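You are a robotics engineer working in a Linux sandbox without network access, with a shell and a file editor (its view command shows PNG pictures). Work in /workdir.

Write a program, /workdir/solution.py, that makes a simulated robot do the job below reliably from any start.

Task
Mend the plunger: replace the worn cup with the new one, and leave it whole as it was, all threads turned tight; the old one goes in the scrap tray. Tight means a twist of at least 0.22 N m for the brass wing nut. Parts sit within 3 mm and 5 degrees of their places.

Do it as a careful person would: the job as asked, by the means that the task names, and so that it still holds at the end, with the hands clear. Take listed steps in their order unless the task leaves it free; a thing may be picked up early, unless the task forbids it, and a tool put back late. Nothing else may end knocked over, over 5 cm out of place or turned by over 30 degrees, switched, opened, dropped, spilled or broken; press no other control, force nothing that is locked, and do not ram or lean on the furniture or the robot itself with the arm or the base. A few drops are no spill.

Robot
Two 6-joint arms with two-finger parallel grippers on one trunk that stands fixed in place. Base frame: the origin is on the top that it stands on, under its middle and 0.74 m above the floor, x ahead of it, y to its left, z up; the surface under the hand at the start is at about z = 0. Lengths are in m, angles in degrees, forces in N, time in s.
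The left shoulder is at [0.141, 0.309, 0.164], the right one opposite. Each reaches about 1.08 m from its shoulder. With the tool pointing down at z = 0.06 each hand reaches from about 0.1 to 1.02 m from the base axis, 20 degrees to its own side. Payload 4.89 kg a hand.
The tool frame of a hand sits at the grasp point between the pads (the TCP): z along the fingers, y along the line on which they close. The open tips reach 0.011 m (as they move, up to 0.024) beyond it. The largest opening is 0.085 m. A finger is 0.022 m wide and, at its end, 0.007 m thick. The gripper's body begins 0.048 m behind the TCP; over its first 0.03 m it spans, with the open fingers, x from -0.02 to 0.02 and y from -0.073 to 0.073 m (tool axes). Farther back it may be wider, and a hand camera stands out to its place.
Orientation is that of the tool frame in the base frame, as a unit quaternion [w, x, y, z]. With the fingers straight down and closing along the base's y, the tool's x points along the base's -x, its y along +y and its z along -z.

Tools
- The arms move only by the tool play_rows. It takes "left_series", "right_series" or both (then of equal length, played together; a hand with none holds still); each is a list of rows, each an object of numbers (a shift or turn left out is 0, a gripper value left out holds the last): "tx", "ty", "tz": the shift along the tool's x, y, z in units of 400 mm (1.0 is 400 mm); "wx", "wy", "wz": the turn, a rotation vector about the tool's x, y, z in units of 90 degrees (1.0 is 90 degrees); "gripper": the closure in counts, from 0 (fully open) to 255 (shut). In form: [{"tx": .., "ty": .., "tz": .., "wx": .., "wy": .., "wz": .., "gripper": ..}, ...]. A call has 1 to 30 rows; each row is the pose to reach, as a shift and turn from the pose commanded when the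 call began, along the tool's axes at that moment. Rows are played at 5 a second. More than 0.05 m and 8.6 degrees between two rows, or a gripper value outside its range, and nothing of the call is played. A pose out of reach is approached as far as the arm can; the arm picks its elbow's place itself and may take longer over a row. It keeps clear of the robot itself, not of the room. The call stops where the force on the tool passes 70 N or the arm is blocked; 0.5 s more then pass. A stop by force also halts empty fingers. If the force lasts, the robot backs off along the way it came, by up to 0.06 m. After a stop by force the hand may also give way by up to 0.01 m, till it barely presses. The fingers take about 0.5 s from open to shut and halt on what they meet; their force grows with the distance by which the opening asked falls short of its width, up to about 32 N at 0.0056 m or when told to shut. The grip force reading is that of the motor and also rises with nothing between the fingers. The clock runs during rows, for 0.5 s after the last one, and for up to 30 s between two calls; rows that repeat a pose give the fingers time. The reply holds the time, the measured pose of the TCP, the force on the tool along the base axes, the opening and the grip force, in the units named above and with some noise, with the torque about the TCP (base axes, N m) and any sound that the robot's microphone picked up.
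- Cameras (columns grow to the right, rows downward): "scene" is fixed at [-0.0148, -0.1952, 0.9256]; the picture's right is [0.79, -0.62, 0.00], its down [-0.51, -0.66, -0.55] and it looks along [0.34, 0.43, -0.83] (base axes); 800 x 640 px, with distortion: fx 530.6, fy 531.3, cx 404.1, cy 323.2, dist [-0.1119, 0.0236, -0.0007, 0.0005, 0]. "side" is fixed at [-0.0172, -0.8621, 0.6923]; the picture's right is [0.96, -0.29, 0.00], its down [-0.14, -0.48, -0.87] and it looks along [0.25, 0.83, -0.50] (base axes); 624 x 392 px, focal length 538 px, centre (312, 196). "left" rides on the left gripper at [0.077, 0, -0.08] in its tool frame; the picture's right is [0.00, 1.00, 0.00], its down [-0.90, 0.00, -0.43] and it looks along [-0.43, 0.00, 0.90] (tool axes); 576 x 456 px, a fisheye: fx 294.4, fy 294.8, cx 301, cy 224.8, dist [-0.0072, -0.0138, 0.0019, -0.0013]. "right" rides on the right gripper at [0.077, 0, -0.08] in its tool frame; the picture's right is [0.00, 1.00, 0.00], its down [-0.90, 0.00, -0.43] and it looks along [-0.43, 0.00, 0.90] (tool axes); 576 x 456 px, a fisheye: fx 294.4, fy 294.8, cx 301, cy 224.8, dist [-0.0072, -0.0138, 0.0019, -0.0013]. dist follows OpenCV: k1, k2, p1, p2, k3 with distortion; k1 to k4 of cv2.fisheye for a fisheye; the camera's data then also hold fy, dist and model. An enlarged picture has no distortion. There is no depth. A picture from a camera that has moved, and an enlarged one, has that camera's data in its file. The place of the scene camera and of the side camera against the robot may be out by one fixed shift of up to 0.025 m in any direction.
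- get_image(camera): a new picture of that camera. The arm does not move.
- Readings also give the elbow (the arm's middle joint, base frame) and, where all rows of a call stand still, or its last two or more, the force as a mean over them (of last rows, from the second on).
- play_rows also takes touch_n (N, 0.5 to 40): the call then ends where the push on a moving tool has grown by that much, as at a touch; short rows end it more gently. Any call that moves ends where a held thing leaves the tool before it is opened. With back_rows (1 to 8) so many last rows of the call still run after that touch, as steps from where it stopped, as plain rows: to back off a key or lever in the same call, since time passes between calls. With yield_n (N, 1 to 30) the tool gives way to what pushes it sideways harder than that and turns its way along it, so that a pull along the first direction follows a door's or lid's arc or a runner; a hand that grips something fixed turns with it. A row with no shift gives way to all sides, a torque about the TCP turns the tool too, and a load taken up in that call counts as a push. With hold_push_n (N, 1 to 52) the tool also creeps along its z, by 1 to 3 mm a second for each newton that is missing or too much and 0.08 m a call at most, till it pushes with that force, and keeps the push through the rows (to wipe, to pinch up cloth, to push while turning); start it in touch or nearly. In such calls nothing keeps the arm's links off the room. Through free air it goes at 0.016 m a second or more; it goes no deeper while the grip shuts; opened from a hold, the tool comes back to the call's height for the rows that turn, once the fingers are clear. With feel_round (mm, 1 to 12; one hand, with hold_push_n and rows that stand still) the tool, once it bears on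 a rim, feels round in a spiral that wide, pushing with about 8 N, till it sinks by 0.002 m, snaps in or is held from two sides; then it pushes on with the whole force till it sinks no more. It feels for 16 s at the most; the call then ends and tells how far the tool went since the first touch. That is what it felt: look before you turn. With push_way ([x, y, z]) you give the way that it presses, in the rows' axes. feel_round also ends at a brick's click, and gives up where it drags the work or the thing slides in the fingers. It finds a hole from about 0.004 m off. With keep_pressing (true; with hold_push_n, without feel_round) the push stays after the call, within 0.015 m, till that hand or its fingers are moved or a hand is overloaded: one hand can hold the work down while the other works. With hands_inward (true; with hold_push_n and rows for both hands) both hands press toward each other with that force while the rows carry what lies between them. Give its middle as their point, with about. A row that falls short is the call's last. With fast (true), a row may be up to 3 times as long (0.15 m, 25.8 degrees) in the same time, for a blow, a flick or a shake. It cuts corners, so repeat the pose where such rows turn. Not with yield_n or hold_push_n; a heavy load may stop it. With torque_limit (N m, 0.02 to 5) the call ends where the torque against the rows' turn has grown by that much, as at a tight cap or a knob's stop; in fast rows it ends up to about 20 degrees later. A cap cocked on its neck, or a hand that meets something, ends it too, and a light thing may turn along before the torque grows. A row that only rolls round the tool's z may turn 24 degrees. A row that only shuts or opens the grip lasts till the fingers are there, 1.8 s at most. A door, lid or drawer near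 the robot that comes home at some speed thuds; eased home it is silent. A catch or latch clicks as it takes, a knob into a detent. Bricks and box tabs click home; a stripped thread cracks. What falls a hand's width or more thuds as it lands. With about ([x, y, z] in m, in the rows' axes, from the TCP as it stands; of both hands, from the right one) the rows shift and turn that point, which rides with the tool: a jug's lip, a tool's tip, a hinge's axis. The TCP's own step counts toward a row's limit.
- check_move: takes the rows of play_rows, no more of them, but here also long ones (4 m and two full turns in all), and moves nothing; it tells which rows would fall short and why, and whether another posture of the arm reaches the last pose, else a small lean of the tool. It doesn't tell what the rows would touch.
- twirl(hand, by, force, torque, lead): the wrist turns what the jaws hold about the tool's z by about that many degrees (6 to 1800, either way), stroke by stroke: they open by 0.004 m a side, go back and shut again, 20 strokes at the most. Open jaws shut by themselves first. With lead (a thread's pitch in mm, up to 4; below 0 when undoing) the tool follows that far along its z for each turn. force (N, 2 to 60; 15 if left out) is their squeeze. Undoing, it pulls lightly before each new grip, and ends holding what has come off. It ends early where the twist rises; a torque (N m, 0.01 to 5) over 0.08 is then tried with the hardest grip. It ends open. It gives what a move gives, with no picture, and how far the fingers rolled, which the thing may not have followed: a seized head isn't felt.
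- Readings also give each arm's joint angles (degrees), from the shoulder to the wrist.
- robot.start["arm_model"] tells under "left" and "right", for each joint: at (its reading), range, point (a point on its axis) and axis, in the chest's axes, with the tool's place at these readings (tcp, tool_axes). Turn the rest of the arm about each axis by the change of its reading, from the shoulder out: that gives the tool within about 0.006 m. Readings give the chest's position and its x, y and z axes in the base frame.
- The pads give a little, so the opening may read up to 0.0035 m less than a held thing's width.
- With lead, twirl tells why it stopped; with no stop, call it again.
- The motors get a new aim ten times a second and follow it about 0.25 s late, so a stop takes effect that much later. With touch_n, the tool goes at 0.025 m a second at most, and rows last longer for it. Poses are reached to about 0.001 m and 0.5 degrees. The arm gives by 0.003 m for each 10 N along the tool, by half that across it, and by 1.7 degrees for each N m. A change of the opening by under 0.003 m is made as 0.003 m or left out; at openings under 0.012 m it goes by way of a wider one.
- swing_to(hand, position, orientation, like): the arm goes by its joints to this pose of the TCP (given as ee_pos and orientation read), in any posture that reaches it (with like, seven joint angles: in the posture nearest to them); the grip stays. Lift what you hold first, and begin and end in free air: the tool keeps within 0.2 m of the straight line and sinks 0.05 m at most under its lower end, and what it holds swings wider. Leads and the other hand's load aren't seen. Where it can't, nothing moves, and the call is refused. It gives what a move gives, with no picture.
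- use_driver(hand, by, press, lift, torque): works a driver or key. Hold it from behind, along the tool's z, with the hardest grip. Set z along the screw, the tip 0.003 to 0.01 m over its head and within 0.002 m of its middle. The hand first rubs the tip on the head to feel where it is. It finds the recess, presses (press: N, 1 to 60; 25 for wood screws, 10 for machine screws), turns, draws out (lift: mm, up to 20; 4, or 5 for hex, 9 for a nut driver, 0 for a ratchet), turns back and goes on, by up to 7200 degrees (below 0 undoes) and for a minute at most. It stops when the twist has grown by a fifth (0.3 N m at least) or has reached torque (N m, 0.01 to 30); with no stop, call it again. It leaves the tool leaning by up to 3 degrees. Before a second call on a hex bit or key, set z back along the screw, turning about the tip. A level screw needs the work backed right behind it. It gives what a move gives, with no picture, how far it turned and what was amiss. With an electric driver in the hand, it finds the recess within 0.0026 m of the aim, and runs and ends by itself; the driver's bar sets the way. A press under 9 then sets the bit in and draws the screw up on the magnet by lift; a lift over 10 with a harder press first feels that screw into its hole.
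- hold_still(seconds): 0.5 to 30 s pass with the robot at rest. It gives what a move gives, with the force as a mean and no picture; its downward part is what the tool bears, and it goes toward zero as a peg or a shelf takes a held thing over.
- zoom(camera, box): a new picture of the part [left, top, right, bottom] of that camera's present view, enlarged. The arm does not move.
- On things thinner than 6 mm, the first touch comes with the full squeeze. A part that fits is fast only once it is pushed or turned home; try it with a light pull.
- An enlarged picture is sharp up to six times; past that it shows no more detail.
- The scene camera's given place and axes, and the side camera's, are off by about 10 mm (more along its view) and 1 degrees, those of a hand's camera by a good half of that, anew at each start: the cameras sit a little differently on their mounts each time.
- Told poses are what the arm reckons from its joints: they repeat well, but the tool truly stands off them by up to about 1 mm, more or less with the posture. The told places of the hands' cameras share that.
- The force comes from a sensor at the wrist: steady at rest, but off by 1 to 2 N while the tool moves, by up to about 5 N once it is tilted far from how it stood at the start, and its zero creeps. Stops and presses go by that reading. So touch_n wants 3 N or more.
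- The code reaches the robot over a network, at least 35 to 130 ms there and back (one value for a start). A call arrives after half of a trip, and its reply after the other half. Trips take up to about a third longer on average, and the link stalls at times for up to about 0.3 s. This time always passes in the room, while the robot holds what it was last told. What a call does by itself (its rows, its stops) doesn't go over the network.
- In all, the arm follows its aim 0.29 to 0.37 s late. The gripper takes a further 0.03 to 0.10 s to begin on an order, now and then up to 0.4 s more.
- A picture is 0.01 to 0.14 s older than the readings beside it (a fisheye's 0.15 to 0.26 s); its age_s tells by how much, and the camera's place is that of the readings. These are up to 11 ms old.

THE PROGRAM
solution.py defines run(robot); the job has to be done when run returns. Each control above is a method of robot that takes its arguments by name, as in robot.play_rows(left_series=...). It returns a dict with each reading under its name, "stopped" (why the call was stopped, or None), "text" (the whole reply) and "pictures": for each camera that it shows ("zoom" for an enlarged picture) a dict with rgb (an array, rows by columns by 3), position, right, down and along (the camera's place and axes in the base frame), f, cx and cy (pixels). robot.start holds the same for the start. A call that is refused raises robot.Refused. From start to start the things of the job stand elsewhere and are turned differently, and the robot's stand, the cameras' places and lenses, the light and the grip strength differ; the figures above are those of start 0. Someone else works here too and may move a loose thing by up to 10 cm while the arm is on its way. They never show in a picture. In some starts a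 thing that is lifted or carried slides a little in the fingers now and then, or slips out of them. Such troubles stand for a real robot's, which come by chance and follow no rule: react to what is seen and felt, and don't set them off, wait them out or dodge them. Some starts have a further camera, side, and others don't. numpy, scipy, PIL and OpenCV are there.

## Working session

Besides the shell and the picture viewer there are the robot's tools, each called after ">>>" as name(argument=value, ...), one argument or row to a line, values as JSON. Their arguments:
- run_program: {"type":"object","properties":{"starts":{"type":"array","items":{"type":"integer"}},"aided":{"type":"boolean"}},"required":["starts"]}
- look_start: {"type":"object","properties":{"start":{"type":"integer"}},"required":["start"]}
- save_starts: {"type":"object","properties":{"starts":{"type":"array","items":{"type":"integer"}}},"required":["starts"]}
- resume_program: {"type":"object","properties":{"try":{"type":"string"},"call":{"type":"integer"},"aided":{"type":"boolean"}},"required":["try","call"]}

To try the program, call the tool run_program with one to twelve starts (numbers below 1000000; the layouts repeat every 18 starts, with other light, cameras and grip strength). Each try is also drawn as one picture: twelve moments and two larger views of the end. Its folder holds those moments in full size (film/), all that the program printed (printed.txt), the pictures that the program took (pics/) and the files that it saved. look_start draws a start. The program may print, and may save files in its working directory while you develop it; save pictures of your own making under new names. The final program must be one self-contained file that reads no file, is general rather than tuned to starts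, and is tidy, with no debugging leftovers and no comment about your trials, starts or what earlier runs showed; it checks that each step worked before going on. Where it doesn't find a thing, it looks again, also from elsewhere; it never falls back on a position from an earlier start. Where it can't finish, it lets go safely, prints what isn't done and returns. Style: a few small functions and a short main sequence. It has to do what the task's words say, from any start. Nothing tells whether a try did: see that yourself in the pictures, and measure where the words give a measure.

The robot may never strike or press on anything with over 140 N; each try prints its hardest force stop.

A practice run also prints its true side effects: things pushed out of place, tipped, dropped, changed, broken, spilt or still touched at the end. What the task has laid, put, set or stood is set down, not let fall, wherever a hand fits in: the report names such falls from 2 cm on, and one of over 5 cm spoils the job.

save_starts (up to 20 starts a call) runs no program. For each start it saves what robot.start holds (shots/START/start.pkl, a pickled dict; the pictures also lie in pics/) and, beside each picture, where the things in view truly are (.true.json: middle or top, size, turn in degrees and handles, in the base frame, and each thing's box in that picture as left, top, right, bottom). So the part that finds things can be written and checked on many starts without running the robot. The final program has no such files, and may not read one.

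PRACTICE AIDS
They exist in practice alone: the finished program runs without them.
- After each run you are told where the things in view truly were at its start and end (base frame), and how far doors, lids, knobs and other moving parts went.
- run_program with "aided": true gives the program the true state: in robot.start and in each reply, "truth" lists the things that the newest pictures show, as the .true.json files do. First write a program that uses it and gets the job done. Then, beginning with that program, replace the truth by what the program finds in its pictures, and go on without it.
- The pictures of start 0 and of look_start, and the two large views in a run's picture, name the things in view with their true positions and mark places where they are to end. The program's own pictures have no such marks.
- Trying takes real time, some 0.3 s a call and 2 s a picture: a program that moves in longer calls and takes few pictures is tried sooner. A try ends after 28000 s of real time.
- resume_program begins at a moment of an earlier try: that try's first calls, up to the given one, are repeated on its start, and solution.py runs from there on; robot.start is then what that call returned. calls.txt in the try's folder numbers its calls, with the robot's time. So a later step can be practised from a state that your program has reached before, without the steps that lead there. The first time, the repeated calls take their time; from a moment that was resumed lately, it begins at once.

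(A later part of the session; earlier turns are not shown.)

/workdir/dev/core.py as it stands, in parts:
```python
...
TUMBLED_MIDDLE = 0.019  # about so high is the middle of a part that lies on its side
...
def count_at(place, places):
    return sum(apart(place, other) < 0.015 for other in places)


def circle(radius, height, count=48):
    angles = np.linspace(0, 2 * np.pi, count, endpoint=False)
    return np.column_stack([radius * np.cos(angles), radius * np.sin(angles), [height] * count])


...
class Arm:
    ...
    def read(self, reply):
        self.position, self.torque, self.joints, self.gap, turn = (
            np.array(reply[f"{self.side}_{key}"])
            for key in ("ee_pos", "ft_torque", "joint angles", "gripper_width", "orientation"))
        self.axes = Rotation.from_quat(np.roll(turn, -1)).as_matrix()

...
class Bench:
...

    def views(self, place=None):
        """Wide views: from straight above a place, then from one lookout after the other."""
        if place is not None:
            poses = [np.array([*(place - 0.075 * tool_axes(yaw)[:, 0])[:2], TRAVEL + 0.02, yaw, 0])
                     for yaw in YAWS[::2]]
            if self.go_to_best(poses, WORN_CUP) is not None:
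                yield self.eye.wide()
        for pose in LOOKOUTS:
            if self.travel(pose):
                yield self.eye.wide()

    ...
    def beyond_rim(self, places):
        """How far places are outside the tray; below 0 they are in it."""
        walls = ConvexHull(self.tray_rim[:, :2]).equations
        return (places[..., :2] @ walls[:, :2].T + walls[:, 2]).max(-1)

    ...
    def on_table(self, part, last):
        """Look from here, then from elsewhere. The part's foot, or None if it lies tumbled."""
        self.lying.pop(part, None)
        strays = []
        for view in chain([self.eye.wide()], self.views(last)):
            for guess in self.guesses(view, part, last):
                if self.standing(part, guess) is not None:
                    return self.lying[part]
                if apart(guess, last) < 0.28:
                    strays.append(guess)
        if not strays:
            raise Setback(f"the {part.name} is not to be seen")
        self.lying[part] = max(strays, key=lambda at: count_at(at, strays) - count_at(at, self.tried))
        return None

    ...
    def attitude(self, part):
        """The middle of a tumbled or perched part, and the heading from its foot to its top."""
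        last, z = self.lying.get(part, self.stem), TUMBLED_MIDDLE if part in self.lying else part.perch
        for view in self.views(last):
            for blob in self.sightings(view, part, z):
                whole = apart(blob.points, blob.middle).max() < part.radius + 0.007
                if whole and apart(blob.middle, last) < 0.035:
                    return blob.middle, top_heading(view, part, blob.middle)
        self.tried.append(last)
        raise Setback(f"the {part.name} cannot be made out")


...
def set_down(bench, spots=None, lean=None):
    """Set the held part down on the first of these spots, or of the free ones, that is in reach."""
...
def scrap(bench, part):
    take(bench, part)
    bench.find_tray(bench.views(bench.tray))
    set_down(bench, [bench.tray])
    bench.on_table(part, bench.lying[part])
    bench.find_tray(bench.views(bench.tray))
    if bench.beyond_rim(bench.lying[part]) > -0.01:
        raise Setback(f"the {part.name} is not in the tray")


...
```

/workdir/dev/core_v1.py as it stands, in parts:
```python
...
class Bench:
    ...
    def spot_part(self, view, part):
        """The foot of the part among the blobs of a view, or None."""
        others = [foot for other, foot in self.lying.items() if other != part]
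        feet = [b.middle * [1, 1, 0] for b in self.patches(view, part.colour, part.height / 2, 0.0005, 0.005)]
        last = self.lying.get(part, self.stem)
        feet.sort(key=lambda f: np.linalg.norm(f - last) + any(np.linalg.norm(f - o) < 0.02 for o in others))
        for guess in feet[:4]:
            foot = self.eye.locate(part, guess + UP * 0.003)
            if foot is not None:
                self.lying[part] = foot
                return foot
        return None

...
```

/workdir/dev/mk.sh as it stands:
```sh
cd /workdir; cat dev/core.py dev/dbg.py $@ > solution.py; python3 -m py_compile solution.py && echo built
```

```bash
cd /workdir; python3 - <<'E'
p='dev/core.py'; s=open(p).read()
a="""        self.lying[part] = max(strays, key=lambda at: count_at(at, strays) - count_at(at, self.tried))
"""
b="""        support = [count_at(stray, strays) - count_at(stray, self.tried) for stray in strays]
        self.lying[part] = strays[np.argmax(support)]
"""
assert a in s; s=s.replace(a,b)
a="""        last, z = self.lying.get(part, self.stem), TUMBLED_MIDDLE if part in self.lying else part.perch
"""
b="""        last = self.lying.get(part, self.stem)
        z = TUMBLED_MIDDLE if part in self.lying else part.perch
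"""
assert a in s; s=s.replace(a,b)
open(p,'w').write(s)
E
awk 'length>100' dev/core.py; cp dev/core.py dev/core_v7.py; bash dev/mk.sh; cat dev/x_perch.py; cat dev/x_drop.py; ls
```

```text
built

def _perch(bench,part):
    rng=np.random.default_rng(int(abs(bench.stem[0]*1e7+bench.stem[1]*1e8))+len(part.name)+_S['n'])
    arm=bench.arm; take(bench,part)
    r=rng.uniform(0.001,0.004) if part is NUT else rng.uniform(0.002,0.007); a=rng.uniform(0,6.28)
    spot=bench.stem+[r*np.cos(a),r*np.sin(a),STEM_TOP+rng.uniform(0.004,0.045)]
    bench.approach([carrying(arm,spot,y) for y in YAWS],part)
    arm.release(open_gap(part)); arm.rise()
    bench.eye.wide()
    t=_truth(part.name); print('LET GO',part.name,t and (t['tilt'],t['centre'][2]))
_S2=[]
for st in STEPS:
    if st[1] in (lay_aside,scrap): _S2.append(("perching",_perch,st[2]))
    if st[1] is put_on: break
    _S2.append(st)
STEPS[:]=_S2

def _drop(bench,part):
    rng=np.random.default_rng(int(abs(bench.stem[0]*1e7+bench.stem[1]*1e8))+len(part.name))
    arm=bench.arm; take(bench,part)
    lean=55
    up=rng.uniform(0.06,0.16)
    for s in bench.free_spots(part):
        if bench.go_to_best([carrying(arm,s,y,lean) for y in YAWS],part,above=up) is not None: break
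    arm.release(open_gap(part)); arm.rise()
    bench.eye.wide()
    t=_truth(part.name); _log('## DROPPED',part.name,t and (t['tilt'],t['centre']))
_S2=[]
for st in STEPS:
    if st[1] is put_on: _S2.append(("dropping",_drop,st[2]))
    if st[1] is screw_on: _S2+= [("dropping",_drop,NUT),("starting the nut",start_thread)]; break
    _S2.append(st)
STEPS[:]=_S2
__pycache__
dev
pics
runs
shots
solution.py
start0
```

```bash
cd /workdir; bash dev/mk.sh dev/x_perch.py
```

```text
built
```

>>> run_program(
  starts=[161,166,167,168,169,170,171],
  aided=true,
)

```text
start 161: the program ran to its end; ended at 830 s after 1572 calls; force stops 0; side effects: none; picture: runs/027_start161/film.png
truly, at the start (base frame, m): new cup middle [-0.003, 0.175, 0.009], turned 93.0 degrees; brass follower middle [0.12, 0.05, 0.084], turned -90.0 degrees; red valve ring middle [0.12, 0.05, 0.104], turned -90.0 degrees; brass wing nut middle [0.12, 0.05, 0.123], turned -90.0 degrees; worn cup middle [0.12, 0.05, 0.075], turned -90.0 degrees; scrap top [0.11, -0.165, 0.004], turned -90.0 degrees; leaflet middle [0.399, 0.055, 0.133], turned -92.0 degrees
truly, at the end (base frame, m): new cup middle [-0.003, 0.175, 0.009], turned 93.0 degrees; brass follower middle [0.216, -0.005, 0.014], turned -109.0 degrees; red valve ring middle [0.12, 0.211, 0.006], turned -95.0 degrees; brass wing nut middle [0.216, 0.145, 0.013], turned 112.0 degrees; worn cup middle [0.149, -0.057, 0.009], turned -25.0 degrees; scrap top [0.112, -0.18, 0.004], turned -84.0 degrees; leaflet middle [0.399, 0.055, 0.133], turned -92.0 degrees; scrap tray middle [0.112, -0.18, 0.015], turned -84.0 degrees
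[174] LET GO wing nut (0, 0.133)
[188] taking off the wing nut: the wing nut slipped out of the fingers
[210] taking off the wing nut: the wing nut did not come off the stem
[255] taking off the wing nut: the wing nut slipped out of the fingers
[272] taking off the wing nut: the wing nut is not where it was
[317] LET GO valve ring (0, 0.104)
[361] LET GO follower (0, 0.014)
[424] LET GO worn cup (0, 0.075)
[443] scrapping the worn cup: there is no place in reach for the worn cup
[477] scrapping the worn cup: there is no place in reach for the worn cup
[509] scrapping the worn cup: there is no place in reach for the worn cup
[542] scrapping the worn cup: there is no place in reach for the worn cup
[574] scrapping the worn cup: there is no place in reach for the worn cup
[607] scrapping the worn cup: there is no place in reach for the worn cup
[641] scrapping the worn cup: there is no place in reach for the worn cup
[674] scrapping the worn cup: there is no place in reach for the worn cup
[707] scrapping the worn cup: there is no place in reach for the worn cup
[741] scrapping the worn cup: there is no place in reach for the worn cup
[774] scrapping the worn cup: there is no place in reach for the worn cup
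[807] scrapping the worn cup: there is no place in reach for the worn cup
[807] Not done: scrapping the worn cup, and what comes after it.

start 166: the program ran to its end; ended at 428 s after 436 calls; force stops 0; side effects: none; picture: runs/027_start166/film.png
truly, at the start (base frame, m): new cup middle [-0.002, 0.111, 0.009], turned 153.0 degrees; brass follower middle [0.12, 0.05, 0.084], turned -90.0 degrees; red valve ring middle [0.12, 0.05, 0.104], turned -90.0 degrees; brass wing nut middle [0.12, 0.05, 0.123], turned -90.0 degrees; worn cup middle [0.12, 0.05, 0.075], turned -90.0 degrees; scrap top [0.11, -0.165, 0.004], turned -90.0 degrees; leaflet middle [0.39, 0.192, 0.133], turned -108.0 degrees
truly, at the end (base frame, m): new cup middle [-0.002, 0.111, 0.009], turned 153.0 degrees; brass follower middle [0.175, -0.045, 0.014], turned -67.0 degrees; red valve ring middle [0.27, -0.098, 0.006], turned -139.0 degrees; brass wing nut middle [0.155, 0.18, 0.013], turned 98.0 degrees; worn cup middle [0.108, -0.165, 0.013], turned -146.0 degrees; scrap top [0.11, -0.165, 0.004], turned -90.0 degrees; leaflet middle [0.39, 0.192, 0.133], turned -108.0 degrees; scrap tray middle [0.11, -0.165, 0.015], turned -90.0 degrees
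[166] LET GO wing nut (0, 0.013)
[174] taking off the wing nut: the hand has no room or reach at the wing nut
[179] taking off the wing nut: the hand has no room or reach at the wing nut
[261] LET GO valve ring (0, 0.104)
[308] LET GO follower (0, 0.084)
[355] LET GO worn cup (27, 0.106)
[422] The plunger is mended.

start 167: the program ran to its end; ended at 591 s after 769 calls; force stops 0; side effects: none; picture: runs/027_start167/film.png
truly, at the start (base frame, m): new cup middle [0.232, 0.116, 0.009], turned -163.0 degrees; brass follower middle [0.12, 0.05, 0.084], turned -90.0 degrees; red valve ring middle [0.12, 0.05, 0.104], turned -90.0 degrees; brass wing nut middle [0.12, 0.05, 0.123], turned -90.0 degrees; worn cup middle [0.12, 0.05, 0.075], turned -90.0 degrees; scrap top [0.11, -0.165, 0.004], turned -90.0 degrees; leaflet middle [0.385, 0.15, 0.133], turned -88.0 degrees
truly, at the end (base frame, m): new cup middle [0.232, 0.116, 0.009], turned -163.0 degrees; brass follower middle [0.053, 0.167, 0.014], turned -41.0 degrees; red valve ring middle [0.156, 0.18, 0.006], turned -79.0 degrees; brass wing nut middle [0.199, -0.027, 0.013], turned 128.0 degrees; worn cup middle [0.113, -0.163, 0.013], turned 60.0 degrees; scrap top [0.11, -0.165, 0.004], turned -90.0 degrees; leaflet middle [0.385, 0.15, 0.133], turned -88.0 degrees; scrap tray middle [0.11, -0.165, 0.015], turned -90.0 degrees
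[165] LET GO wing nut (90, 0.015)
[219] taking off the wing nut: the wing nut slipped out of the fingers
[242] taking off the wing nut: the wing nut is not where it was
[264] taking off the wing nut: the wing nut is not where it was
[418] LET GO valve ring (180, 0.006)
[497] LET GO follower (0, 0.084)
[545] LET GO worn cup (0, 0.009)
[586] The plunger is mended.

start 168: the program ran to its end; ended at 606 s after 528 calls; force stops 0; side effects: none; picture: runs/027_start168/film.png
truly, at the start (base frame, m): new cup middle [0.122, 0.29, 0.009], turned -164.0 degrees; brass follower middle [0.12, 0.1, 0.084], turned -90.0 degrees; red valve ring middle [0.12, 0.1, 0.104], turned -90.0 degrees; brass wing nut middle [0.12, 0.1, 0.123], turned -90.0 degrees; worn cup middle [0.12, 0.1, 0.075], turned -90.0 degrees; scrap top [0.11, -0.115, 0.004], turned -90.0 degrees
truly, at the end (base frame, m): new cup middle [0.122, 0.29, 0.009], turned -164.0 degrees; brass follower middle [0.227, 0.071, 0.014], turned 134.0 degrees; red valve ring middle [0.177, 0.196, 0.006], turned -144.0 degrees; brass wing nut middle [0.216, 0.004, 0.013], turned 98.0 degrees; worn cup middle [0.11, -0.112, 0.013], turned 23.0 degrees; scrap top [0.11, -0.115, 0.004], turned -90.0 degrees; leaflet middle [0.375, 0.175, 0.133], turned -81.0 degrees; scrap tray middle [0.11, -0.115, 0.015], turned -90.0 degrees
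[164] LET GO wing nut (90, 0.015)
[280] LET GO valve ring (0, 0.104)
[325] LET GO follower (93, 0.022)
[510] LET GO worn cup (19, 0.017)
[529] scrapping the worn cup: the worn cup is not where it was
[538] scrapping the worn cup: the worn cup is not where it was
[601] The plunger is mended.

start 169: the program ran to its end; ended at 686 s after 725 calls; force stops 0; side effects: none; picture: runs/027_start169/film.png
truly, at the start (base frame, m): new cup middle [0.258, 0.237, 0.009], turned -10.0 degrees; brass follower middle [0.17, 0.15, 0.084], turned -90.0 degrees; red valve ring middle [0.17, 0.15, 0.104], turned -90.0 degrees; brass wing nut middle [0.17, 0.15, 0.123], turned -90.0 degrees; worn cup middle [0.17, 0.15, 0.075], turned -90.0 degrees; scrap top [0.16, -0.065, 0.004], turned -90.0 degrees; leaflet middle [0.444, 0.357, 0.133], turned -79.0 degrees; scrap tray middle [0.16, -0.065, 0.015], turned -90.0 degrees
truly, at the end (base frame, m): new cup middle [0.258, 0.237, 0.009], turned -10.0 degrees; brass follower middle [0.113, 0.244, 0.014], turned 104.0 degrees; red valve ring middle [0.282, 0.036, 0.006], turned -91.0 degrees; brass wing nut middle [0.279, 0.149, 0.013], turned 127.0 degrees; worn cup middle [0.161, -0.068, 0.013], turned -14.0 degrees; scrap top [0.16, -0.068, 0.004], turned -91.0 degrees; scrap tray middle [0.16, -0.068, 0.015], turned -91.0 degrees
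[162] LET GO wing nut (43, 0.13)
[178] taking off the wing nut: the fingers did not close on the wing nut
[306] taking off the wing nut: the wing nut slipped out of the fingers
[332] taking off the wing nut: the wing nut is not where it was
[382] taking off the wing nut: the wing nut slipped out of the fingers
[497] LET GO valve ring (0, 0.104)
[541] LET GO follower (0, 0.084)
[589] LET GO worn cup (27, 0.02)
[681] The plunger is mended.

start 170: the program ran to its end; ended at 698 s after 686 calls; force stops 0; side effects: pl follower on the floor; picture: runs/027_start170/film.png
truly, at the start (base frame, m): new cup middle [0.328, 0.009, 0.009], turned 15.0 degrees; brass follower middle [0.22, 0.1, 0.084], turned -90.0 degrees; red valve ring middle [0.22, 0.1, 0.104], turned -90.0 degrees; brass wing nut middle [0.22, 0.1, 0.123], turned -90.0 degrees; worn cup middle [0.22, 0.1, 0.075], turned -90.0 degrees; scrap top [0.21, -0.115, 0.004], turned -90.0 degrees; leaflet middle [0.547, 0.14, 0.133], turned -91.0 degrees
truly, at the end (base frame, m): new cup middle [0.328, 0.009, 0.009], turned 15.0 degrees; brass follower middle [0.008, 0.068, -0.72], turned 104.0 degrees; red valve ring middle [0.152, 0.217, 0.006], turned 171.0 degrees; brass wing nut middle [0.327, 0.129, 0.013], turned -38.0 degrees; worn cup middle [0.219, 0.099, 0.075], turned -90.0 degrees; scrap top [0.21, -0.115, 0.004], turned -90.0 degrees; scrap tray middle [0.21, -0.115, 0.015], turned -90.0 degrees
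[169] LET GO wing nut (0, 0.133)
[218] LET GO valve ring (180, 0.006)
[270] LET GO follower (107, -0.616)
[301] taking off the follower: the follower is not to be seen
[336] taking off the follower: the follower is not to be seen
[372] taking off the follower: the follower is not to be seen
[408] taking off the follower: the follower is not to be seen
[443] taking off the follower: the follower is not to be seen
[479] taking off the follower: the follower is not to be seen
[515] taking off the follower: the follower is not to be seen
[550] taking off the follower: the follower is not to be seen
[586] taking off the follower: the follower is not to be seen
[621] taking off the follower: the follower is not to be seen
[657] taking off the follower: the follower is not to be seen
[693] taking off the follower: the follower is not to be seen
[693] Not done: taking off the follower, and what comes after it.

start 171: the program ran to its end; ended at 470 s after 381 calls; force stops 0; side effects: none; picture: runs/027_start171/film.png
truly, at the start (base frame, m): new cup middle [0.023, 0.124, 0.009], turned -143.0 degrees; brass follower middle [0.22, 0.1, 0.084], turned -90.0 degrees; red valve ring middle [0.22, 0.1, 0.104], turned -90.0 degrees; brass wing nut middle [0.22, 0.1, 0.123], turned -90.0 degrees; worn cup middle [0.22, 0.1, 0.075], turned -90.0 degrees; scrap top [0.21, -0.115, 0.004], turned -90.0 degrees; leaflet middle [0.464, 0.262, 0.133], turned -92.0 degrees
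truly, at the end (base frame, m): new cup middle [0.023, 0.124, 0.009], turned -143.0 degrees; brass follower middle [0.113, 0.128, 0.014], turned -107.0 degrees; red valve ring middle [0.257, 0.23, 0.006], turned -96.0 degrees; brass wing nut middle [0.153, 0.217, 0.013], turned -128.0 degrees; worn cup middle [0.211, -0.117, 0.013], turned -88.0 degrees; scrap top [0.21, -0.116, 0.004], turned -90.0 degrees; scrap tray middle [0.21, -0.116, 0.015], turned -90.0 degrees; leaflet middle [0.464, 0.262, 0.133], turned -92.0 degrees
[172] LET GO wing nut (0, 0.013)
[224] LET GO valve ring (128, 0.024)
[339] LET GO follower (0, 0.084)
[390] LET GO worn cup (24, 0.106)
[464] The plunger is mended.
```

```bash
cd /workdir; cat dev/lg.sh; bash dev/lg.sh runs/027_start161 360 450 230 | cut -c1-230 | tail -70
```

```text
# usage: lg.sh dir t0 t1
awk -v a=$2 -v b=$3 '{ if (match($0,/^#[0-9]+ \[[0-9.]+\]/)) { s=$2; gsub(/[\[\]]/,"",s); t=s+0 } if (t>=a && t<=b) print }' $1/log.txt | grep -v "^  #" | sed -E 's/stopped in row ([0-9]+) \(right hand\):/STOP\1/; s/; the commanded.*//; s/, /,/g; s/ lean=-?0\.[0-9]//; s/^(#[0-9]+ \[[0-9.]+\]) ([a-z_]+\/)*([a-z_]+\/[a-z_]+) /\1 \3 /' | cut -c1-${4:-170}
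#304 [360.1] follow/move p=[0.1158,0.046,0.2037] yaw=269.8 F=[0.6,0.2,-1.9] Tz=0.0 w=0.0341 g=30.5 
#305 [361.1] release/grip p=[0.1158,0.046,0.2037] yaw=269.8 F=[0.5,0.2,0.0] Tz=0.0 w=0.0632 g=0.2 heard: thud
## LET GO follower (0,0.014)
   FIT follower guess=[0.12  0.051 0.076] -> None TRUE [ 0.048 -0.075  0.   ] tilt=0 yaw=-50.0
#309 [362.9] follow/move p=[0.1191,0.0505,0.2035] yaw=269.8 F=[0.1,-0.3,0.0] Tz=-0.01 w=0.0632 g=0.1 
#310 [364.1] follow/roll p=[0.1193,0.0512,0.2033] yaw=209.9 F=[0.2,-0.5,0.1] Tz=-0.01 w=0.0635 g=0.1 
#311 [365.5] follow/move p=[0.1193,0.051,0.2012] yaw=210.2 F=[0.0,-0.2,0.2] Tz=0.0 w=0.0632 g=0.0 
   FIT follower guess=[0.12  0.051 0.076] -> None TRUE [ 0.048 -0.075  0.   ] tilt=0 yaw=-50.0
#314 [367.1] follow/move p=[0.1193,0.0511,0.2207] yaw=210.2 F=[0.2,-0.1,-0.2] Tz=-0.01 w=0.0632 g=0.1 
#315 [368.6] follow/move p=[0.1921,0.07,0.2209] yaw=210.2 F=[0.3,0.1,0.1] Tz=-0.01 w=0.0632 g=0.0 
#316 [370.1] follow/move p=[0.192,0.07,0.2209] yaw=194.8 F=[0.0,-0.5,-0.1] Tz=0.0 w=0.0635 g=0.0 
   FIT follower guess=[ 0.0581 -0.0728  0.003 ] -> [ 0.0471 -0.0756 -0.0015] shown=[0.6  0.81 0.44] TRUE [ 0.048 -0.075  0.   ] tilt=0 yaw=-50.0 err=[-0.9 -0.6 -1.5]
#320 [371.6] grasp/grip p=[0.192,0.07,0.2209] yaw=194.9 F=[-0.1,-0.4,0.1] Tz=0.0 w=0.0635 g=0.0 
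   check: 28 refused,last:  row 8 (row 8: the arm would meet the robot's body; short by 0.081 m and 0.0 degrees; no clear posture
#350 [378.1] follow/move p=[0.192,0.0704,0.2208] yaw=270.0 lean=15.0 F=[-0.3,-0.5,-0.4] Tz=0.01 w=0.0635 g=0.0 
#351 [380.2] follow/move p=[0.0468,-0.07,0.2206] yaw=270.0 lean=15.0 F=[-0.1,-0.1,-0.5] Tz=-0.01 w=0.0632 g=0.1 
#352 [382.1] follow/move p=[0.047,-0.0707,0.0837] yaw=270.0 lean=15.0 F=[-0.1,-0.7,-0.3] Tz=-0.02 w=0.0632 g=0.0 
   FIT follower guess=[ 0.0471 -0.0756 -0.0015] -> [ 0.0476 -0.0742  0.0008] shown=[0.96 0.94 0.67] TRUE [ 0.048 -0.075  0.   ] tilt=0 yaw=-50.0 err=[-0.4  0.8  0.8]
#354 [384.9] grasp/feel p=[0.0477,-0.0675,0.0396] yaw=270.0 lean=15.0 F=[-0.3,-0.6,-0.3] Tz=0.01 w=0.0632 g=0.1 
   FIT follower guess=[ 0.0476 -0.0742  0.0008] -> [ 0.0476 -0.0746  0.0003] shown=[0.92 0.79 0.58] TRUE [ 0.048 -0.075  0.   ] tilt=0 yaw=-50.0 err=[-0.4  0.4  0.3]
#356 [386.1] grasp/feel p=[0.0476,-0.0685,0.0396] yaw=270.0 lean=15.0 F=[-0.1,-0.7,-0.4] Tz=0.0 w=0.0632 g=0.0 
#357 [387.3] close_on/grip p=[0.0475,-0.0685,0.0397] yaw=270.0 lean=15.0 F=[-0.3,-0.6,0.2] Tz=-0.01 w=0.0332 g=30.8 
#358 [389.2] shift/move p=[0.0473,-0.0686,0.201] yaw=270.0 lean=15.0 F=[0.2,-0.5,-2.5] Tz=-0.06 w=0.0332 g=30.5 
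#360 [391.4] follow/move p=[0.22,-0.001,0.2008] yaw=270.0 lean=15.0 F=[-0.3,-0.5,-1.9] Tz=-0.03 w=0.0332 g=30.9 
#361 [394.1] follow/move p=[0.2199,-0.0005,0.2009] yaw=210.2 lean=14.9 F=[-0.5,-0.1,-1.5] Tz=0.0 w=0.0332 g=30.8 
#362 [395.8] follow/move p=[0.2201,-0.0005,0.0805] yaw=210.3 lean=14.9 F=[-0.6,-0.2,-1.3] Tz=0.01 w=0.0332 g=30.9 
#363 [398.4] set_down/feel p=[0.2201,-0.0006,0.0395] yaw=210.3 lean=15.1 F=[-0.9,-0.4,-1.2] Tz=0.01 w=0.0332 g=30.9 STOP10 the force on the tool changed by as much as was asked
#364 [399.3] release/grip p=[0.2201,-0.0006,0.0395] yaw=210.3 lean=15.1 F=[-0.6,-0.2,0.4] Tz=0.02 w=0.0629 g=0.1 
#365 [401.1] shift/move p=[0.2198,-0.0015,0.2002] yaw=209.8 lean=14.7 F=[-0.5,-0.2,-0.4] Tz=0.0 w=0.0629 g=0.1 
#367 [402.7] follow/move p=[0.2204,-0.002,0.2008] yaw=209.7 F=[0.3,-0.1,0.0] Tz=-0.01 w=0.0629 g=0.0 
#368 [404.7] follow/move p=[0.1202,0.0506,0.2003] yaw=209.7 F=[0.2,-0.1,-0.1] Tz=0.0 w=0.0629 g=0.1 
   FIT worn cup guess=[0.12  0.051 0.072] -> [0.1208 0.0512 0.0664] shown=[0.81 0.54 0.9 ] TRUE [0.121 0.05  0.066] tilt=0 yaw=-90.0 err=[-0.2  1.2  0.4]
#370 [406.0] grasp/grip p=[0.1202,0.0505,0.2003] yaw=209.7 F=[0.4,0.0,0.2] Tz=-0.01 w=0.0747 g=0.1 
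#372 [407.4] follow/move p=[0.1211,0.0502,0.2003] yaw=209.7 F=[0.3,0.0,0.0] Tz=0.0 w=0.0747 g=0.0 
#373 [408.9] follow/move p=[0.1214,0.0507,0.133] yaw=209.7 F=[0.2,0.2,0.5] Tz=0.01 w=0.0747 g=0.1 
   FIT worn cup guess=[0.1208 0.0512 0.0664] -> [0.1207 0.0513 0.0668] shown=[0.81 0.54 0.81] TRUE [0.121 0.05  0.066] tilt=0 yaw=-90.0 err=[-0.3  1.3  0.8]
#375 [411.8] grasp/feel p=[0.1207,0.0517,0.0883] yaw=209.7 F=[0.0,0.1,0.2] Tz=0.0 w=0.0747 g=0.1 
   FIT worn cup guess=[0.1207 0.0513 0.0668] -> [0.1208 0.051  0.0668] shown=[0.67 0.48 0.79] TRUE [0.121 0.05  0.066] tilt=0 yaw=-90.0 err=[-0.2  1.   0.8]
#377 [412.9] grasp/feel p=[0.1208,0.0506,0.0881] yaw=209.7 F=[0.3,-0.1,0.4] Tz=-0.01 w=0.0747 g=0.1 
#378 [414.0] close_on/grip p=[0.1208,0.0506,0.0883] yaw=209.7 F=[0.0,-0.2,0.5] Tz=0.0 w=0.0561 g=23.6 
#379 [417.3] draw_off/feel p=[0.1204,0.0505,0.1499] yaw=209.7 F=[0.2,0.1,-0.4] Tz=0.0 w=0.0561 g=24.1 
#380 [418.8] shift/move p=[0.1204,0.0503,0.2003] yaw=209.7 F=[0.0,0.0,-0.3] Tz=-0.01 w=0.0561 g=23.8 
#382 [420.2] follow/move p=[0.1176,0.0545,0.2002] yaw=209.7 F=[0.7,-0.2,-0.3] Tz=0.0 w=0.0561 g=24.2 
#383 [421.6] follow/move p=[0.1179,0.055,0.1519] yaw=209.7 F=[0.0,0.1,0.3] Tz=0.02 w=0.0561 g=24.3 
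#384 [422.7] release/grip p=[0.1178,0.0551,0.1519] yaw=209.7 F=[0.1,-0.1,0.5] Tz=0.01 w=0.0753 g=0.1 
#385 [424.2] shift/move p=[0.1176,0.0544,0.2002] yaw=209.7 F=[0.4,0.1,-0.3] Tz=0.02 w=0.0753 g=0.1 
## LET GO worn cup (0,0.075)
   FIT worn cup guess=[0.12  0.051 0.072] -> [0.1207 0.0506 0.066 ] shown=[0.83 0.58 0.92] TRUE [0.121 0.049 0.066] tilt=0 yaw=-75.0 err=[-0.3  1.6 -0. ]
#388 [425.4] grasp/grip p=[0.1176,0.0544,0.2001] yaw=209.7 F=[0.7,0.0,-0.4] Tz=0.02 w=0.0753 g=0.0 
#390 [426.9] follow/move p=[0.1212,0.0499,0.2004] yaw=209.7 F=[-0.1,0.2,-0.1] Tz=0.0 w=0.0753 g=0.1 
#391 [428.3] follow/move p=[0.121,0.0499,0.1327] yaw=209.7 F=[0.6,0.0,0.3] Tz=0.01 w=0.0753 g=0.1 
   FIT worn cup guess=[0.1207 0.0506 0.066 ] -> [0.1203 0.0504 0.0667] shown=[0.75 0.56 0.81] TRUE [0.121 0.049 0.066] tilt=0 yaw=-75.0 err=[-0.7  1.4  0.7]
#393 [431.1] grasp/feel p=[0.1207,0.0509,0.0884] yaw=209.7 F=[0.1,0.0,0.2] Tz=0.0 w=0.0753 g=0.0 
   FIT worn cup guess=[0.1203 0.0504 0.0667] -> [0.1208 0.0503 0.0669] shown=[0.67 0.54 0.75] TRUE [0.121 0.049 0.066] tilt=0 yaw=-75.0 err=[-0.2  1.3  0.9]
#395 [432.3] grasp/feel p=[0.1206,0.0496,0.0883] yaw=209.7 F=[0.1,0.0,0.1] Tz=0.0 w=0.0753 g=0.2 
#396 [433.3] close_on/grip p=[0.1204,0.05,0.0886] yaw=209.7 F=[-0.2,0.9,0.4] Tz=0.0 w=0.0561 g=24.2 
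#397 [436.6] draw_off/feel p=[0.12,0.0495,0.1504] yaw=209.7 F=[0.0,0.0,-0.5] Tz=0.01 w=0.0561 g=24.1 
#398 [438.1] shift/move p=[0.1206,0.0495,0.2004] yaw=209.7 F=[0.0,-0.3,-0.7] Tz=-0.02 w=0.0561 g=23.8 
#400 [439.5] follow/move p=[0.1205,0.0491,0.2202] yaw=209.7 F=[-0.1,-0.1,-0.3] Tz=0.0 w=0.0561 g=23.8 
#401 [441.5] follow/move p=[0.1828,-0.1466,0.2198] yaw=209.7 F=[0.0,0.1,-0.3] Tz=0.0 w=0.0561 g=23.4 
#402 [443.0] follow/move p=[0.1829,-0.1466,0.2196] yaw=194.9 F=[-0.2,0.1,-0.2] Tz=0.01 w=0.0561 g=24.0 
## scrapping the worn cup: there is no place in reach for the worn cup
   check: 76 refused,last:  row 8 (row 8: the arm would meet the robot's body; short by 0.011 m and 0.0 degrees; no clear posture
```

View /workdir/runs/027_start161/film.png

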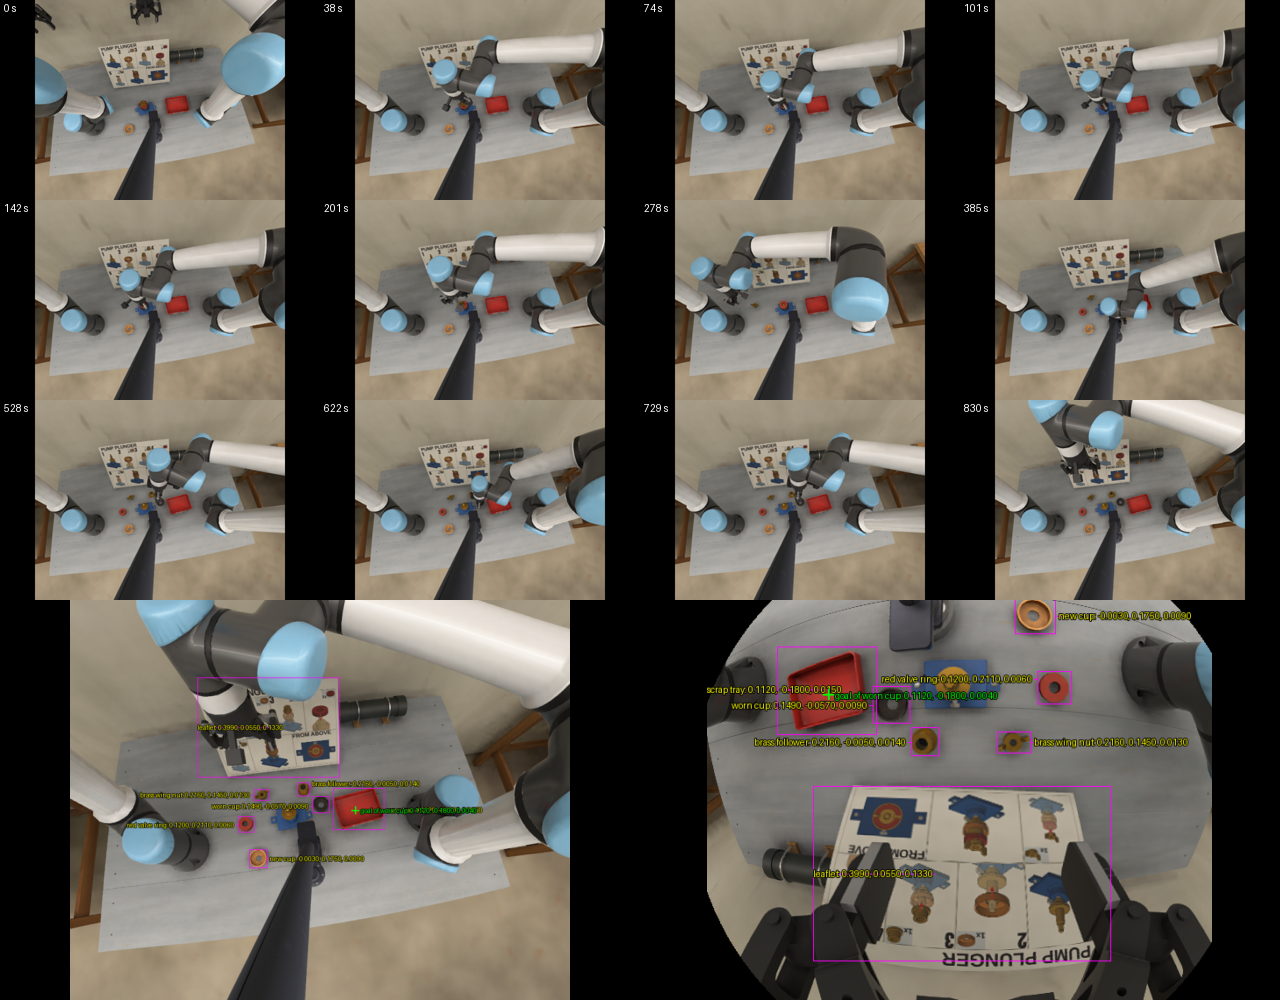

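```bash
cd /workdir; python3 - <<'E'
p='dev/core.py'; s=open(p).read()
a="""    def views(self, place=None):
"""
b="""    def tray_spots(self, part):
        \"\"\"Places in the tray with room for the part, its middle first.\"\"\"
        spots = self.tray + np.vstack([np.zeros(3), circle(0.015, 0, 8), circle(0.03, 0, 8)])
        return [spot for spot in spots if self.beyond_rim(spot) < -part.radius - 0.008]

    def views(self, place=None):
"""
assert a in s; s=s.replace(a,b,1)
a="""    set_down(bench, [bench.tray])
"""
b="""    set_down(bench, bench.tray_spots(part))
"""
assert a in s; s=s.replace(a,b)
open(p,'w').write(s)
E
bash dev/lg.sh runs/027_start161 170 300 200 | grep -v "follow/" | cut -c1-200 | head -70; bash dev/mk.sh dev/x_perch.py
```

```text
#128 [172.3] release/grip p=[0.1192,0.0497,0.1632] yaw=299.9 F=[0.2,0.0,0.1] Tz=0.01 w=0.0725 g=0.0 
#129 [173.6] shift/move p=[0.1188,0.0497,0.2005] yaw=299.9 F=[-0.1,0.4,-0.8] Tz=-0.03 w=0.0725 g=0.0 
## LET GO wing nut (0,0.133)
   FIT wing nut guess=[0.12  0.051 0.116] -> [0.1199 0.051  0.121 ] shown=[0.83 1.  ] TRUE [0.12 0.05 0.12] tilt=0 yaw=97.0 err=[-0.1  1.   1. ]
   FIT wing nut guess=[0.12  0.051 0.116] -> [0.12   0.051  0.1211] shown=[0.83 1.  ] TRUE [0.12 0.05 0.12] tilt=0 yaw=97.0 err=[-0.   1.   1.1]
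   WINGS -83.0 true 97.0
#133 [175.0] grasp/grip p=[0.1189,0.0497,0.2005] yaw=299.9 F=[-0.2,0.0,-0.6] Tz=-0.02 w=0.0725 g=0.0 
   FIT wing nut guess=[0.12   0.051  0.1211] -> [0.1202 0.0507 0.1203] shown=[0.79 0.98] TRUE [0.12 0.05 0.12] tilt=0 yaw=97.0 err=[0.2 0.7 0.3]
#139 [183.1] grasp/feel p=[0.1203,0.0513,0.1466] yaw=119.5 F=[0.0,0.1,0.4] Tz=0.01 w=0.0725 g=0.0 
   FIT wing nut guess=[0.1202 0.0507 0.1203] -> [0.1201 0.0509 0.1208] shown=[0.77 0.94] TRUE [0.12 0.05 0.12] tilt=0 yaw=97.0 err=[0.1 0.9 0.8]
#141 [184.3] grasp/feel p=[0.12,0.0501,0.1475] yaw=119.5 F=[-0.1,0.1,-0.2] Tz=-0.02 w=0.0725 g=0.1 
#142 [185.6] close_on/grip p=[0.1196,0.0499,0.1475] yaw=119.5 F=[-2.2,-1.1,0.5] Tz=-0.03 w=0.0295 g=30.7 
#143 [186.8] shift/move p=[0.1203,0.0503,0.151] yaw=119.5 F=[0.2,0.6,-1.2] Tz=-0.02 w=0.0295 g=30.8 
#144 [188.0] shift/move p=[0.12,0.0502,0.2004] yaw=119.5 F=[0.3,0.0,-0.6] Tz=0.01 w=0.0 g=24.4 STOP4 the held thing left the tool
## taking off the wing nut: the wing nut slipped out of the fingers
#145 [189.5] free_hand/grip p=[0.12,0.0502,0.2002] yaw=119.5 F=[-0.1,0.1,-0.9] Tz=0.01 w=0.0756 g=0.0 
   FIT wing nut guess=[0.12  0.051 0.116] -> None TRUE [0.118 0.064 0.103] tilt=38 yaw=103.0
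   FIT wing nut guess=[0.12  0.051 0.116] -> None TRUE [0.118 0.064 0.103] tilt=38 yaw=103.0
   ENDS [0.1191 0.0606 0.137 ] 30 [('brass follower',[0.12,0.05,0.084],0,-90.0),('red valve ring',[0.12,0.05,0.104],1,-90.0),('brass wing nut',[0.118,0.064,0.13],38,103.0),('worn cup',[0.12,0.05,0.075
#158 [198.9] rearrange/grip p=[0.1925,0.0702,0.2202] yaw=195.1 F=[-0.3,-0.1,-0.6] Tz=-0.02 w=0.0728 g=0.0 
#162 [205.5] rearrange/feel p=[0.1191,0.0606,0.1298] yaw=195.1 F=[0.1,-0.1,0.1] Tz=0.01 w=0.0728 g=0.1 
#163 [206.8] shift/move p=[0.1191,0.0607,0.1355] yaw=195.1 F=[0.2,-0.1,-0.3] Tz=0.02 w=0.0728 g=0.0 
#164 [208.4] rearrange/grip p=[0.1186,0.062,0.1357] yaw=195.1 F=[-0.2,4.3,0.0] Tz=-0.02 w=0.0533 g=29.0 
#165 [209.8] draw_off/feel p=[0.1189,0.0599,0.1549] yaw=195.1 F=[-0.3,-0.1,-1.1] Tz=-0.01 w=0.0229 g=30.8 STOP4 the held thing left the tool
## taking off the wing nut: the wing nut did not come off the stem
#166 [211.3] free_hand/grip p=[0.1189,0.06,0.1548] yaw=195.1 F=[0.0,-0.1,-0.4] Tz=-0.02 w=0.0753 g=0.0 
#167 [212.7] shift/move p=[0.1187,0.0599,0.2002] yaw=195.1 F=[-0.3,0.0,-0.4] Tz=-0.03 w=0.0753 g=0.1 
   FIT wing nut guess=[0.12  0.051 0.116] -> None TRUE [0.117 0.064 0.103] tilt=39 yaw=103.0
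   FIT wing nut guess=[0.12  0.051 0.116] -> None TRUE [0.117 0.064 0.103] tilt=39 yaw=103.0
   ENDS [0.1174 0.0628 0.137 ] 180 [('brass follower',[0.12,0.05,0.084],0,-90.0),('red valve ring',[0.12,0.05,0.105],4,-90.0),('brass wing nut',[0.117,0.064,0.13],39,103.0),('worn cup',[0.12,0.05,0.07
#179 [220.1] rearrange/grip p=[0.1729,-0.0018,0.2198] yaw=135.0 F=[0.0,0.2,0.1] Tz=0.0 w=0.0719 g=0.1 
#183 [226.7] rearrange/feel p=[0.1171,0.0631,0.13] yaw=135.0 F=[-0.2,0.1,0.1] Tz=0.01 w=0.0719 g=0.0 
#184 [228.0] shift/move p=[0.1172,0.0629,0.1356] yaw=135.0 F=[0.1,-0.1,-0.3] Tz=-0.01 w=0.0719 g=0.0 
#185 [229.2] rearrange/grip p=[0.117,0.063,0.1358] yaw=135.0 F=[0.0,1.2,0.0] Tz=-0.02 w=0.0319 g=30.6 
#186 [230.7] draw_off/feel p=[0.1175,0.0625,0.1558] yaw=135.0 F=[0.2,0.0,-1.8] Tz=0.0 w=0.0319 g=30.9 
#191 [238.3] set_down/feel p=[0.1613,0.2059,0.0265] yaw=135.0 F=[-0.3,0.0,-1.3] Tz=-0.02 w=0.0307 g=31.8 STOP10 the force on the tool changed by as much as was asked
#192 [239.7] release/grip p=[0.1614,0.206,0.0265] yaw=135.0 F=[-0.2,0.0,-0.2] Tz=-0.02 w=0.0719 g=0.1 
#193 [241.6] shift/move p=[0.1609,0.205,0.1995] yaw=135.0 F=[-0.1,0.1,-0.5] Tz=0.0 w=0.0719 g=0.1 
   FIT wing nut guess=[0.1655 0.1996 0.003 ] -> [0.1658 0.2004 0.0002] shown=[0.83 1.  ] TRUE [0.166 0.199 0.   ] tilt=0 yaw=107.0 err=[-0.2  1.4  0.2]
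   WINGS -73.0 true 107.0
#196 [243.0] grasp/grip p=[0.161,0.2051,0.1995] yaw=135.0 F=[0.1,-0.1,-0.2] Tz=-0.01 w=0.0719 g=0.0 
   FIT wing nut guess=[0.1658 0.2004 0.0002] -> [ 0.166   0.2    -0.0005] shown=[0.81 1.  ] TRUE [0.166 0.199 0.   ] tilt=0 yaw=107.0 err=[-0.   1.  -0.5]
#202 [250.3] grasp/feel p=[0.166,0.2004,0.0257] yaw=129.8 F=[-0.1,-0.1,0.1] Tz=0.02 w=0.0719 g=0.0 
   FIT wing nut guess=[ 0.166   0.2    -0.0005] -> [ 0.1659  0.2001 -0.0002] shown=[0.75 1.  ] TRUE [0.166 0.199 0.   ] tilt=0 yaw=107.0 err=[-0.1  1.1 -0.2]
#204 [251.4] grasp/feel p=[0.1658,0.2005,0.0266] yaw=129.8 F=[0.0,-0.1,0.3] Tz=0.0 w=0.0719 g=0.1 
#205 [253.3] close_on/grip p=[0.1657,0.2005,0.0268] yaw=129.4 F=[-0.1,-0.7,2.5] Tz=0.03 w=0.0295 g=31.1 
#206 [254.6] shift/move p=[0.166,0.2001,0.1869] yaw=129.3 F=[0.2,-0.3,-0.4] Tz=-0.04 w=0.0 g=24.4 STOP4 the held thing left the tool
## taking off the wing nut: the wing nut slipped out of the fingers
#207 [256.1] free_hand/grip p=[0.1661,0.2001,0.187] yaw=129.3 F=[0.0,0.0,-0.1] Tz=0.0 w=0.0753 g=0.1 
#208 [257.4] shift/move p=[0.1656,0.1998,0.2003] yaw=129.3 F=[0.3,-0.1,-0.5] Tz=0.0 w=0.0753 g=0.0 
   FIT wing nut guess=[0.12  0.051 0.116] -> None TRUE [0.174 0.195 0.   ] tilt=0 yaw=85.0
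   FIT wing nut guess=[0.12  0.051 0.116] -> None TRUE [0.174 0.195 0.   ] tilt=0 yaw=85.0
   FIT wing nut guess=[0.1726 0.1965 0.003 ] -> [ 0.1731  0.1972 -0.0007] shown=[0.83 1.  ] TRUE [0.174 0.195 0.   ] tilt=0 yaw=85.0 err=[-0.9  2.2 -0.7]
   WINGS 86.0 true 85.0
#222 [266.9] grasp/grip p=[0.192,0.0701,0.2203] yaw=194.9 F=[-0.5,-0.3,0.3] Tz=-0.01 w=0.0725 g=0.1 
   FIT wing nut guess=[ 0.1731  0.1972 -0.0007] -> None TRUE [0.176 0.263 0.   ] tilt=0 yaw=78.0
## taking off the wing nut: the wing nut is not where it was
#228 [273.8] shift/move p=[0.1725,0.1973,0.2] yaw=243.5 F=[0.1,-0.1,-0.3] Tz=-0.01 w=0.0725 g=0.0 
   FIT wing nut guess=[0.1762 0.2647 0.003 ] -> [ 0.1759  0.2656 -0.0009] shown=[0.85 1.  ] TRUE [0.176 0.263 0.   ] tilt=0 yaw=78.0 err=[-0.1  2.6 -0.9]
   WINGS 78.0 true 78.0
#231 [275.2] grasp/grip p=[0.1726,0.1973,0.1999] yaw=243.5 F=[0.3,0.2,-0.2] Tz=-0.01 w=0.0725 g=0.0 
   FIT wing nut guess=[ 0.1759  0.2656 -0.0009] -> [ 0.1763  0.2648 -0.0001] shown=[0.85 1.  ] TRUE [0.176 0.263 0.   ] tilt=0 yaw=78.0 err=[ 0.3  1.8 -0.1]
#237 [282.5] grasp/feel p=[0.1756,0.2646,0.0259] yaw=235.5 F=[-0.1,0.0,0.5] Tz=0.01 w=0.0725 g=0.0 
   FIT wing nut guess=[ 0.1763  0.2648 -0.0001] -> [0.1764 0.2647 0.0002] shown=[0.75 1.  ] TRUE [0.176 0.263 0.   ] tilt=0 yaw=78.0 err=[0.4 1.7 0.2]
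#239 [283.6] grasp/feel p=[0.1765,0.2647,0.026] yaw=235.5 F=[0.0,0.1,0.4] Tz=0.01 w=0.0725 g=0.1 
#240 [285.5] close_on/grip p=[0.1766,0.2647,0.0272] yaw=235.5 F=[0.2,0.3,0.2] Tz=0.02 w=0.0295 g=31.2 
#241 [287.4] shift/move p=[0.1764,0.2647,0.2002] yaw=235.5 F=[-0.1,-0.4,-1.1] Tz=-0.03 w=0.0295 g=30.7 
#246 [294.6] set_down/feel p=[0.2157,0.1464,0.0269] yaw=269.7 F=[0.1,-0.4,0.9] Tz=0.02 w=0.0295 g=31.1 STOP10 the force on the tool changed by as much as was asked
#247 [296.0] release/grip p=[0.2156,0.1465,0.0268] yaw=270.3 F=[0.0,-0.2,0.3] Tz=0.03 w=0.0725 g=0.0 
#248 [297.9] shift/move p=[0.2154,0.1471,0.2001] yaw=270.2 F=[0.1,0.0,-0.4] Tz=0.01 w=0.0725 g=0.1 
built
```

>>> run_program(
  starts=[161],
  aided=true,
)

```text
start 161: the program ran to its end; ended at 1480 s after 6451 calls; force stops 0; side effects: none; picture: runs/028_start161/film.png
truly, at the start (base frame, m): new cup middle [-0.003, 0.175, 0.009], turned 93.0 degrees; brass follower middle [0.12, 0.05, 0.084], turned -90.0 degrees; red valve ring middle [0.12, 0.05, 0.104], turned -90.0 degrees; brass wing nut middle [0.12, 0.05, 0.123], turned -90.0 degrees; worn cup middle [0.12, 0.05, 0.075], turned -90.0 degrees; scrap top [0.11, -0.165, 0.004], turned -90.0 degrees; leaflet middle [0.399, 0.055, 0.133], turned -92.0 degrees
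truly, at the end (base frame, m): new cup middle [-0.003, 0.175, 0.009], turned 93.0 degrees; brass follower middle [0.057, 0.309, 0.014], turned 150.0 degrees; red valve ring middle [0.187, 0.167, 0.006], turned 150.0 degrees; brass wing nut middle [0.216, -0.045, 0.013], turned -128.0 degrees; worn cup middle [0.121, 0.05, 0.075], turned -90.0 degrees; scrap top [0.11, -0.165, 0.004], turned -90.0 degrees; leaflet middle [0.399, 0.055, 0.133], turned -92.0 degrees; scrap tray middle [0.11, -0.165, 0.015], turned -90.0 degrees
[171] LET GO wing nut (137, 0.012)
[187] taking off the wing nut: the wing nut is not where it was
[419] LET GO valve ring (0, 0.104)
[435] taking off the valve ring: the valve ring slipped out of the fingers
[487] LET GO follower (180, 0.014)
[527] taking off the follower: the hand has no room or reach at the follower
[609] taking off the follower: the hand has no room or reach at the follower
[690] taking off the follower: the hand has no room or reach at the follower
[769] taking off the follower: the hand has no room or reach at the follower
[849] taking off the follower: the hand has no room or reach at the follower
[934] taking off the follower: the hand has no room or reach at the follower
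[1017] taking off the follower: the hand has no room or reach at the follower
[1100] taking off the follower: the hand has no room or reach at the follower
[1182] taking off the follower: the hand has no room or reach at the follower
[1263] taking off the follower: the hand has no room or reach at the follower
[1344] taking off the follower: the hand has no room or reach at the follower
[1425] taking off the follower: the hand has no room or reach at the follower
[1425] Not done: taking off the follower, and what comes after it.
```

```bash
cd /workdir; cp dev/core.py dev/core_v8.py; bash dev/mk.sh
```

```text
built
```

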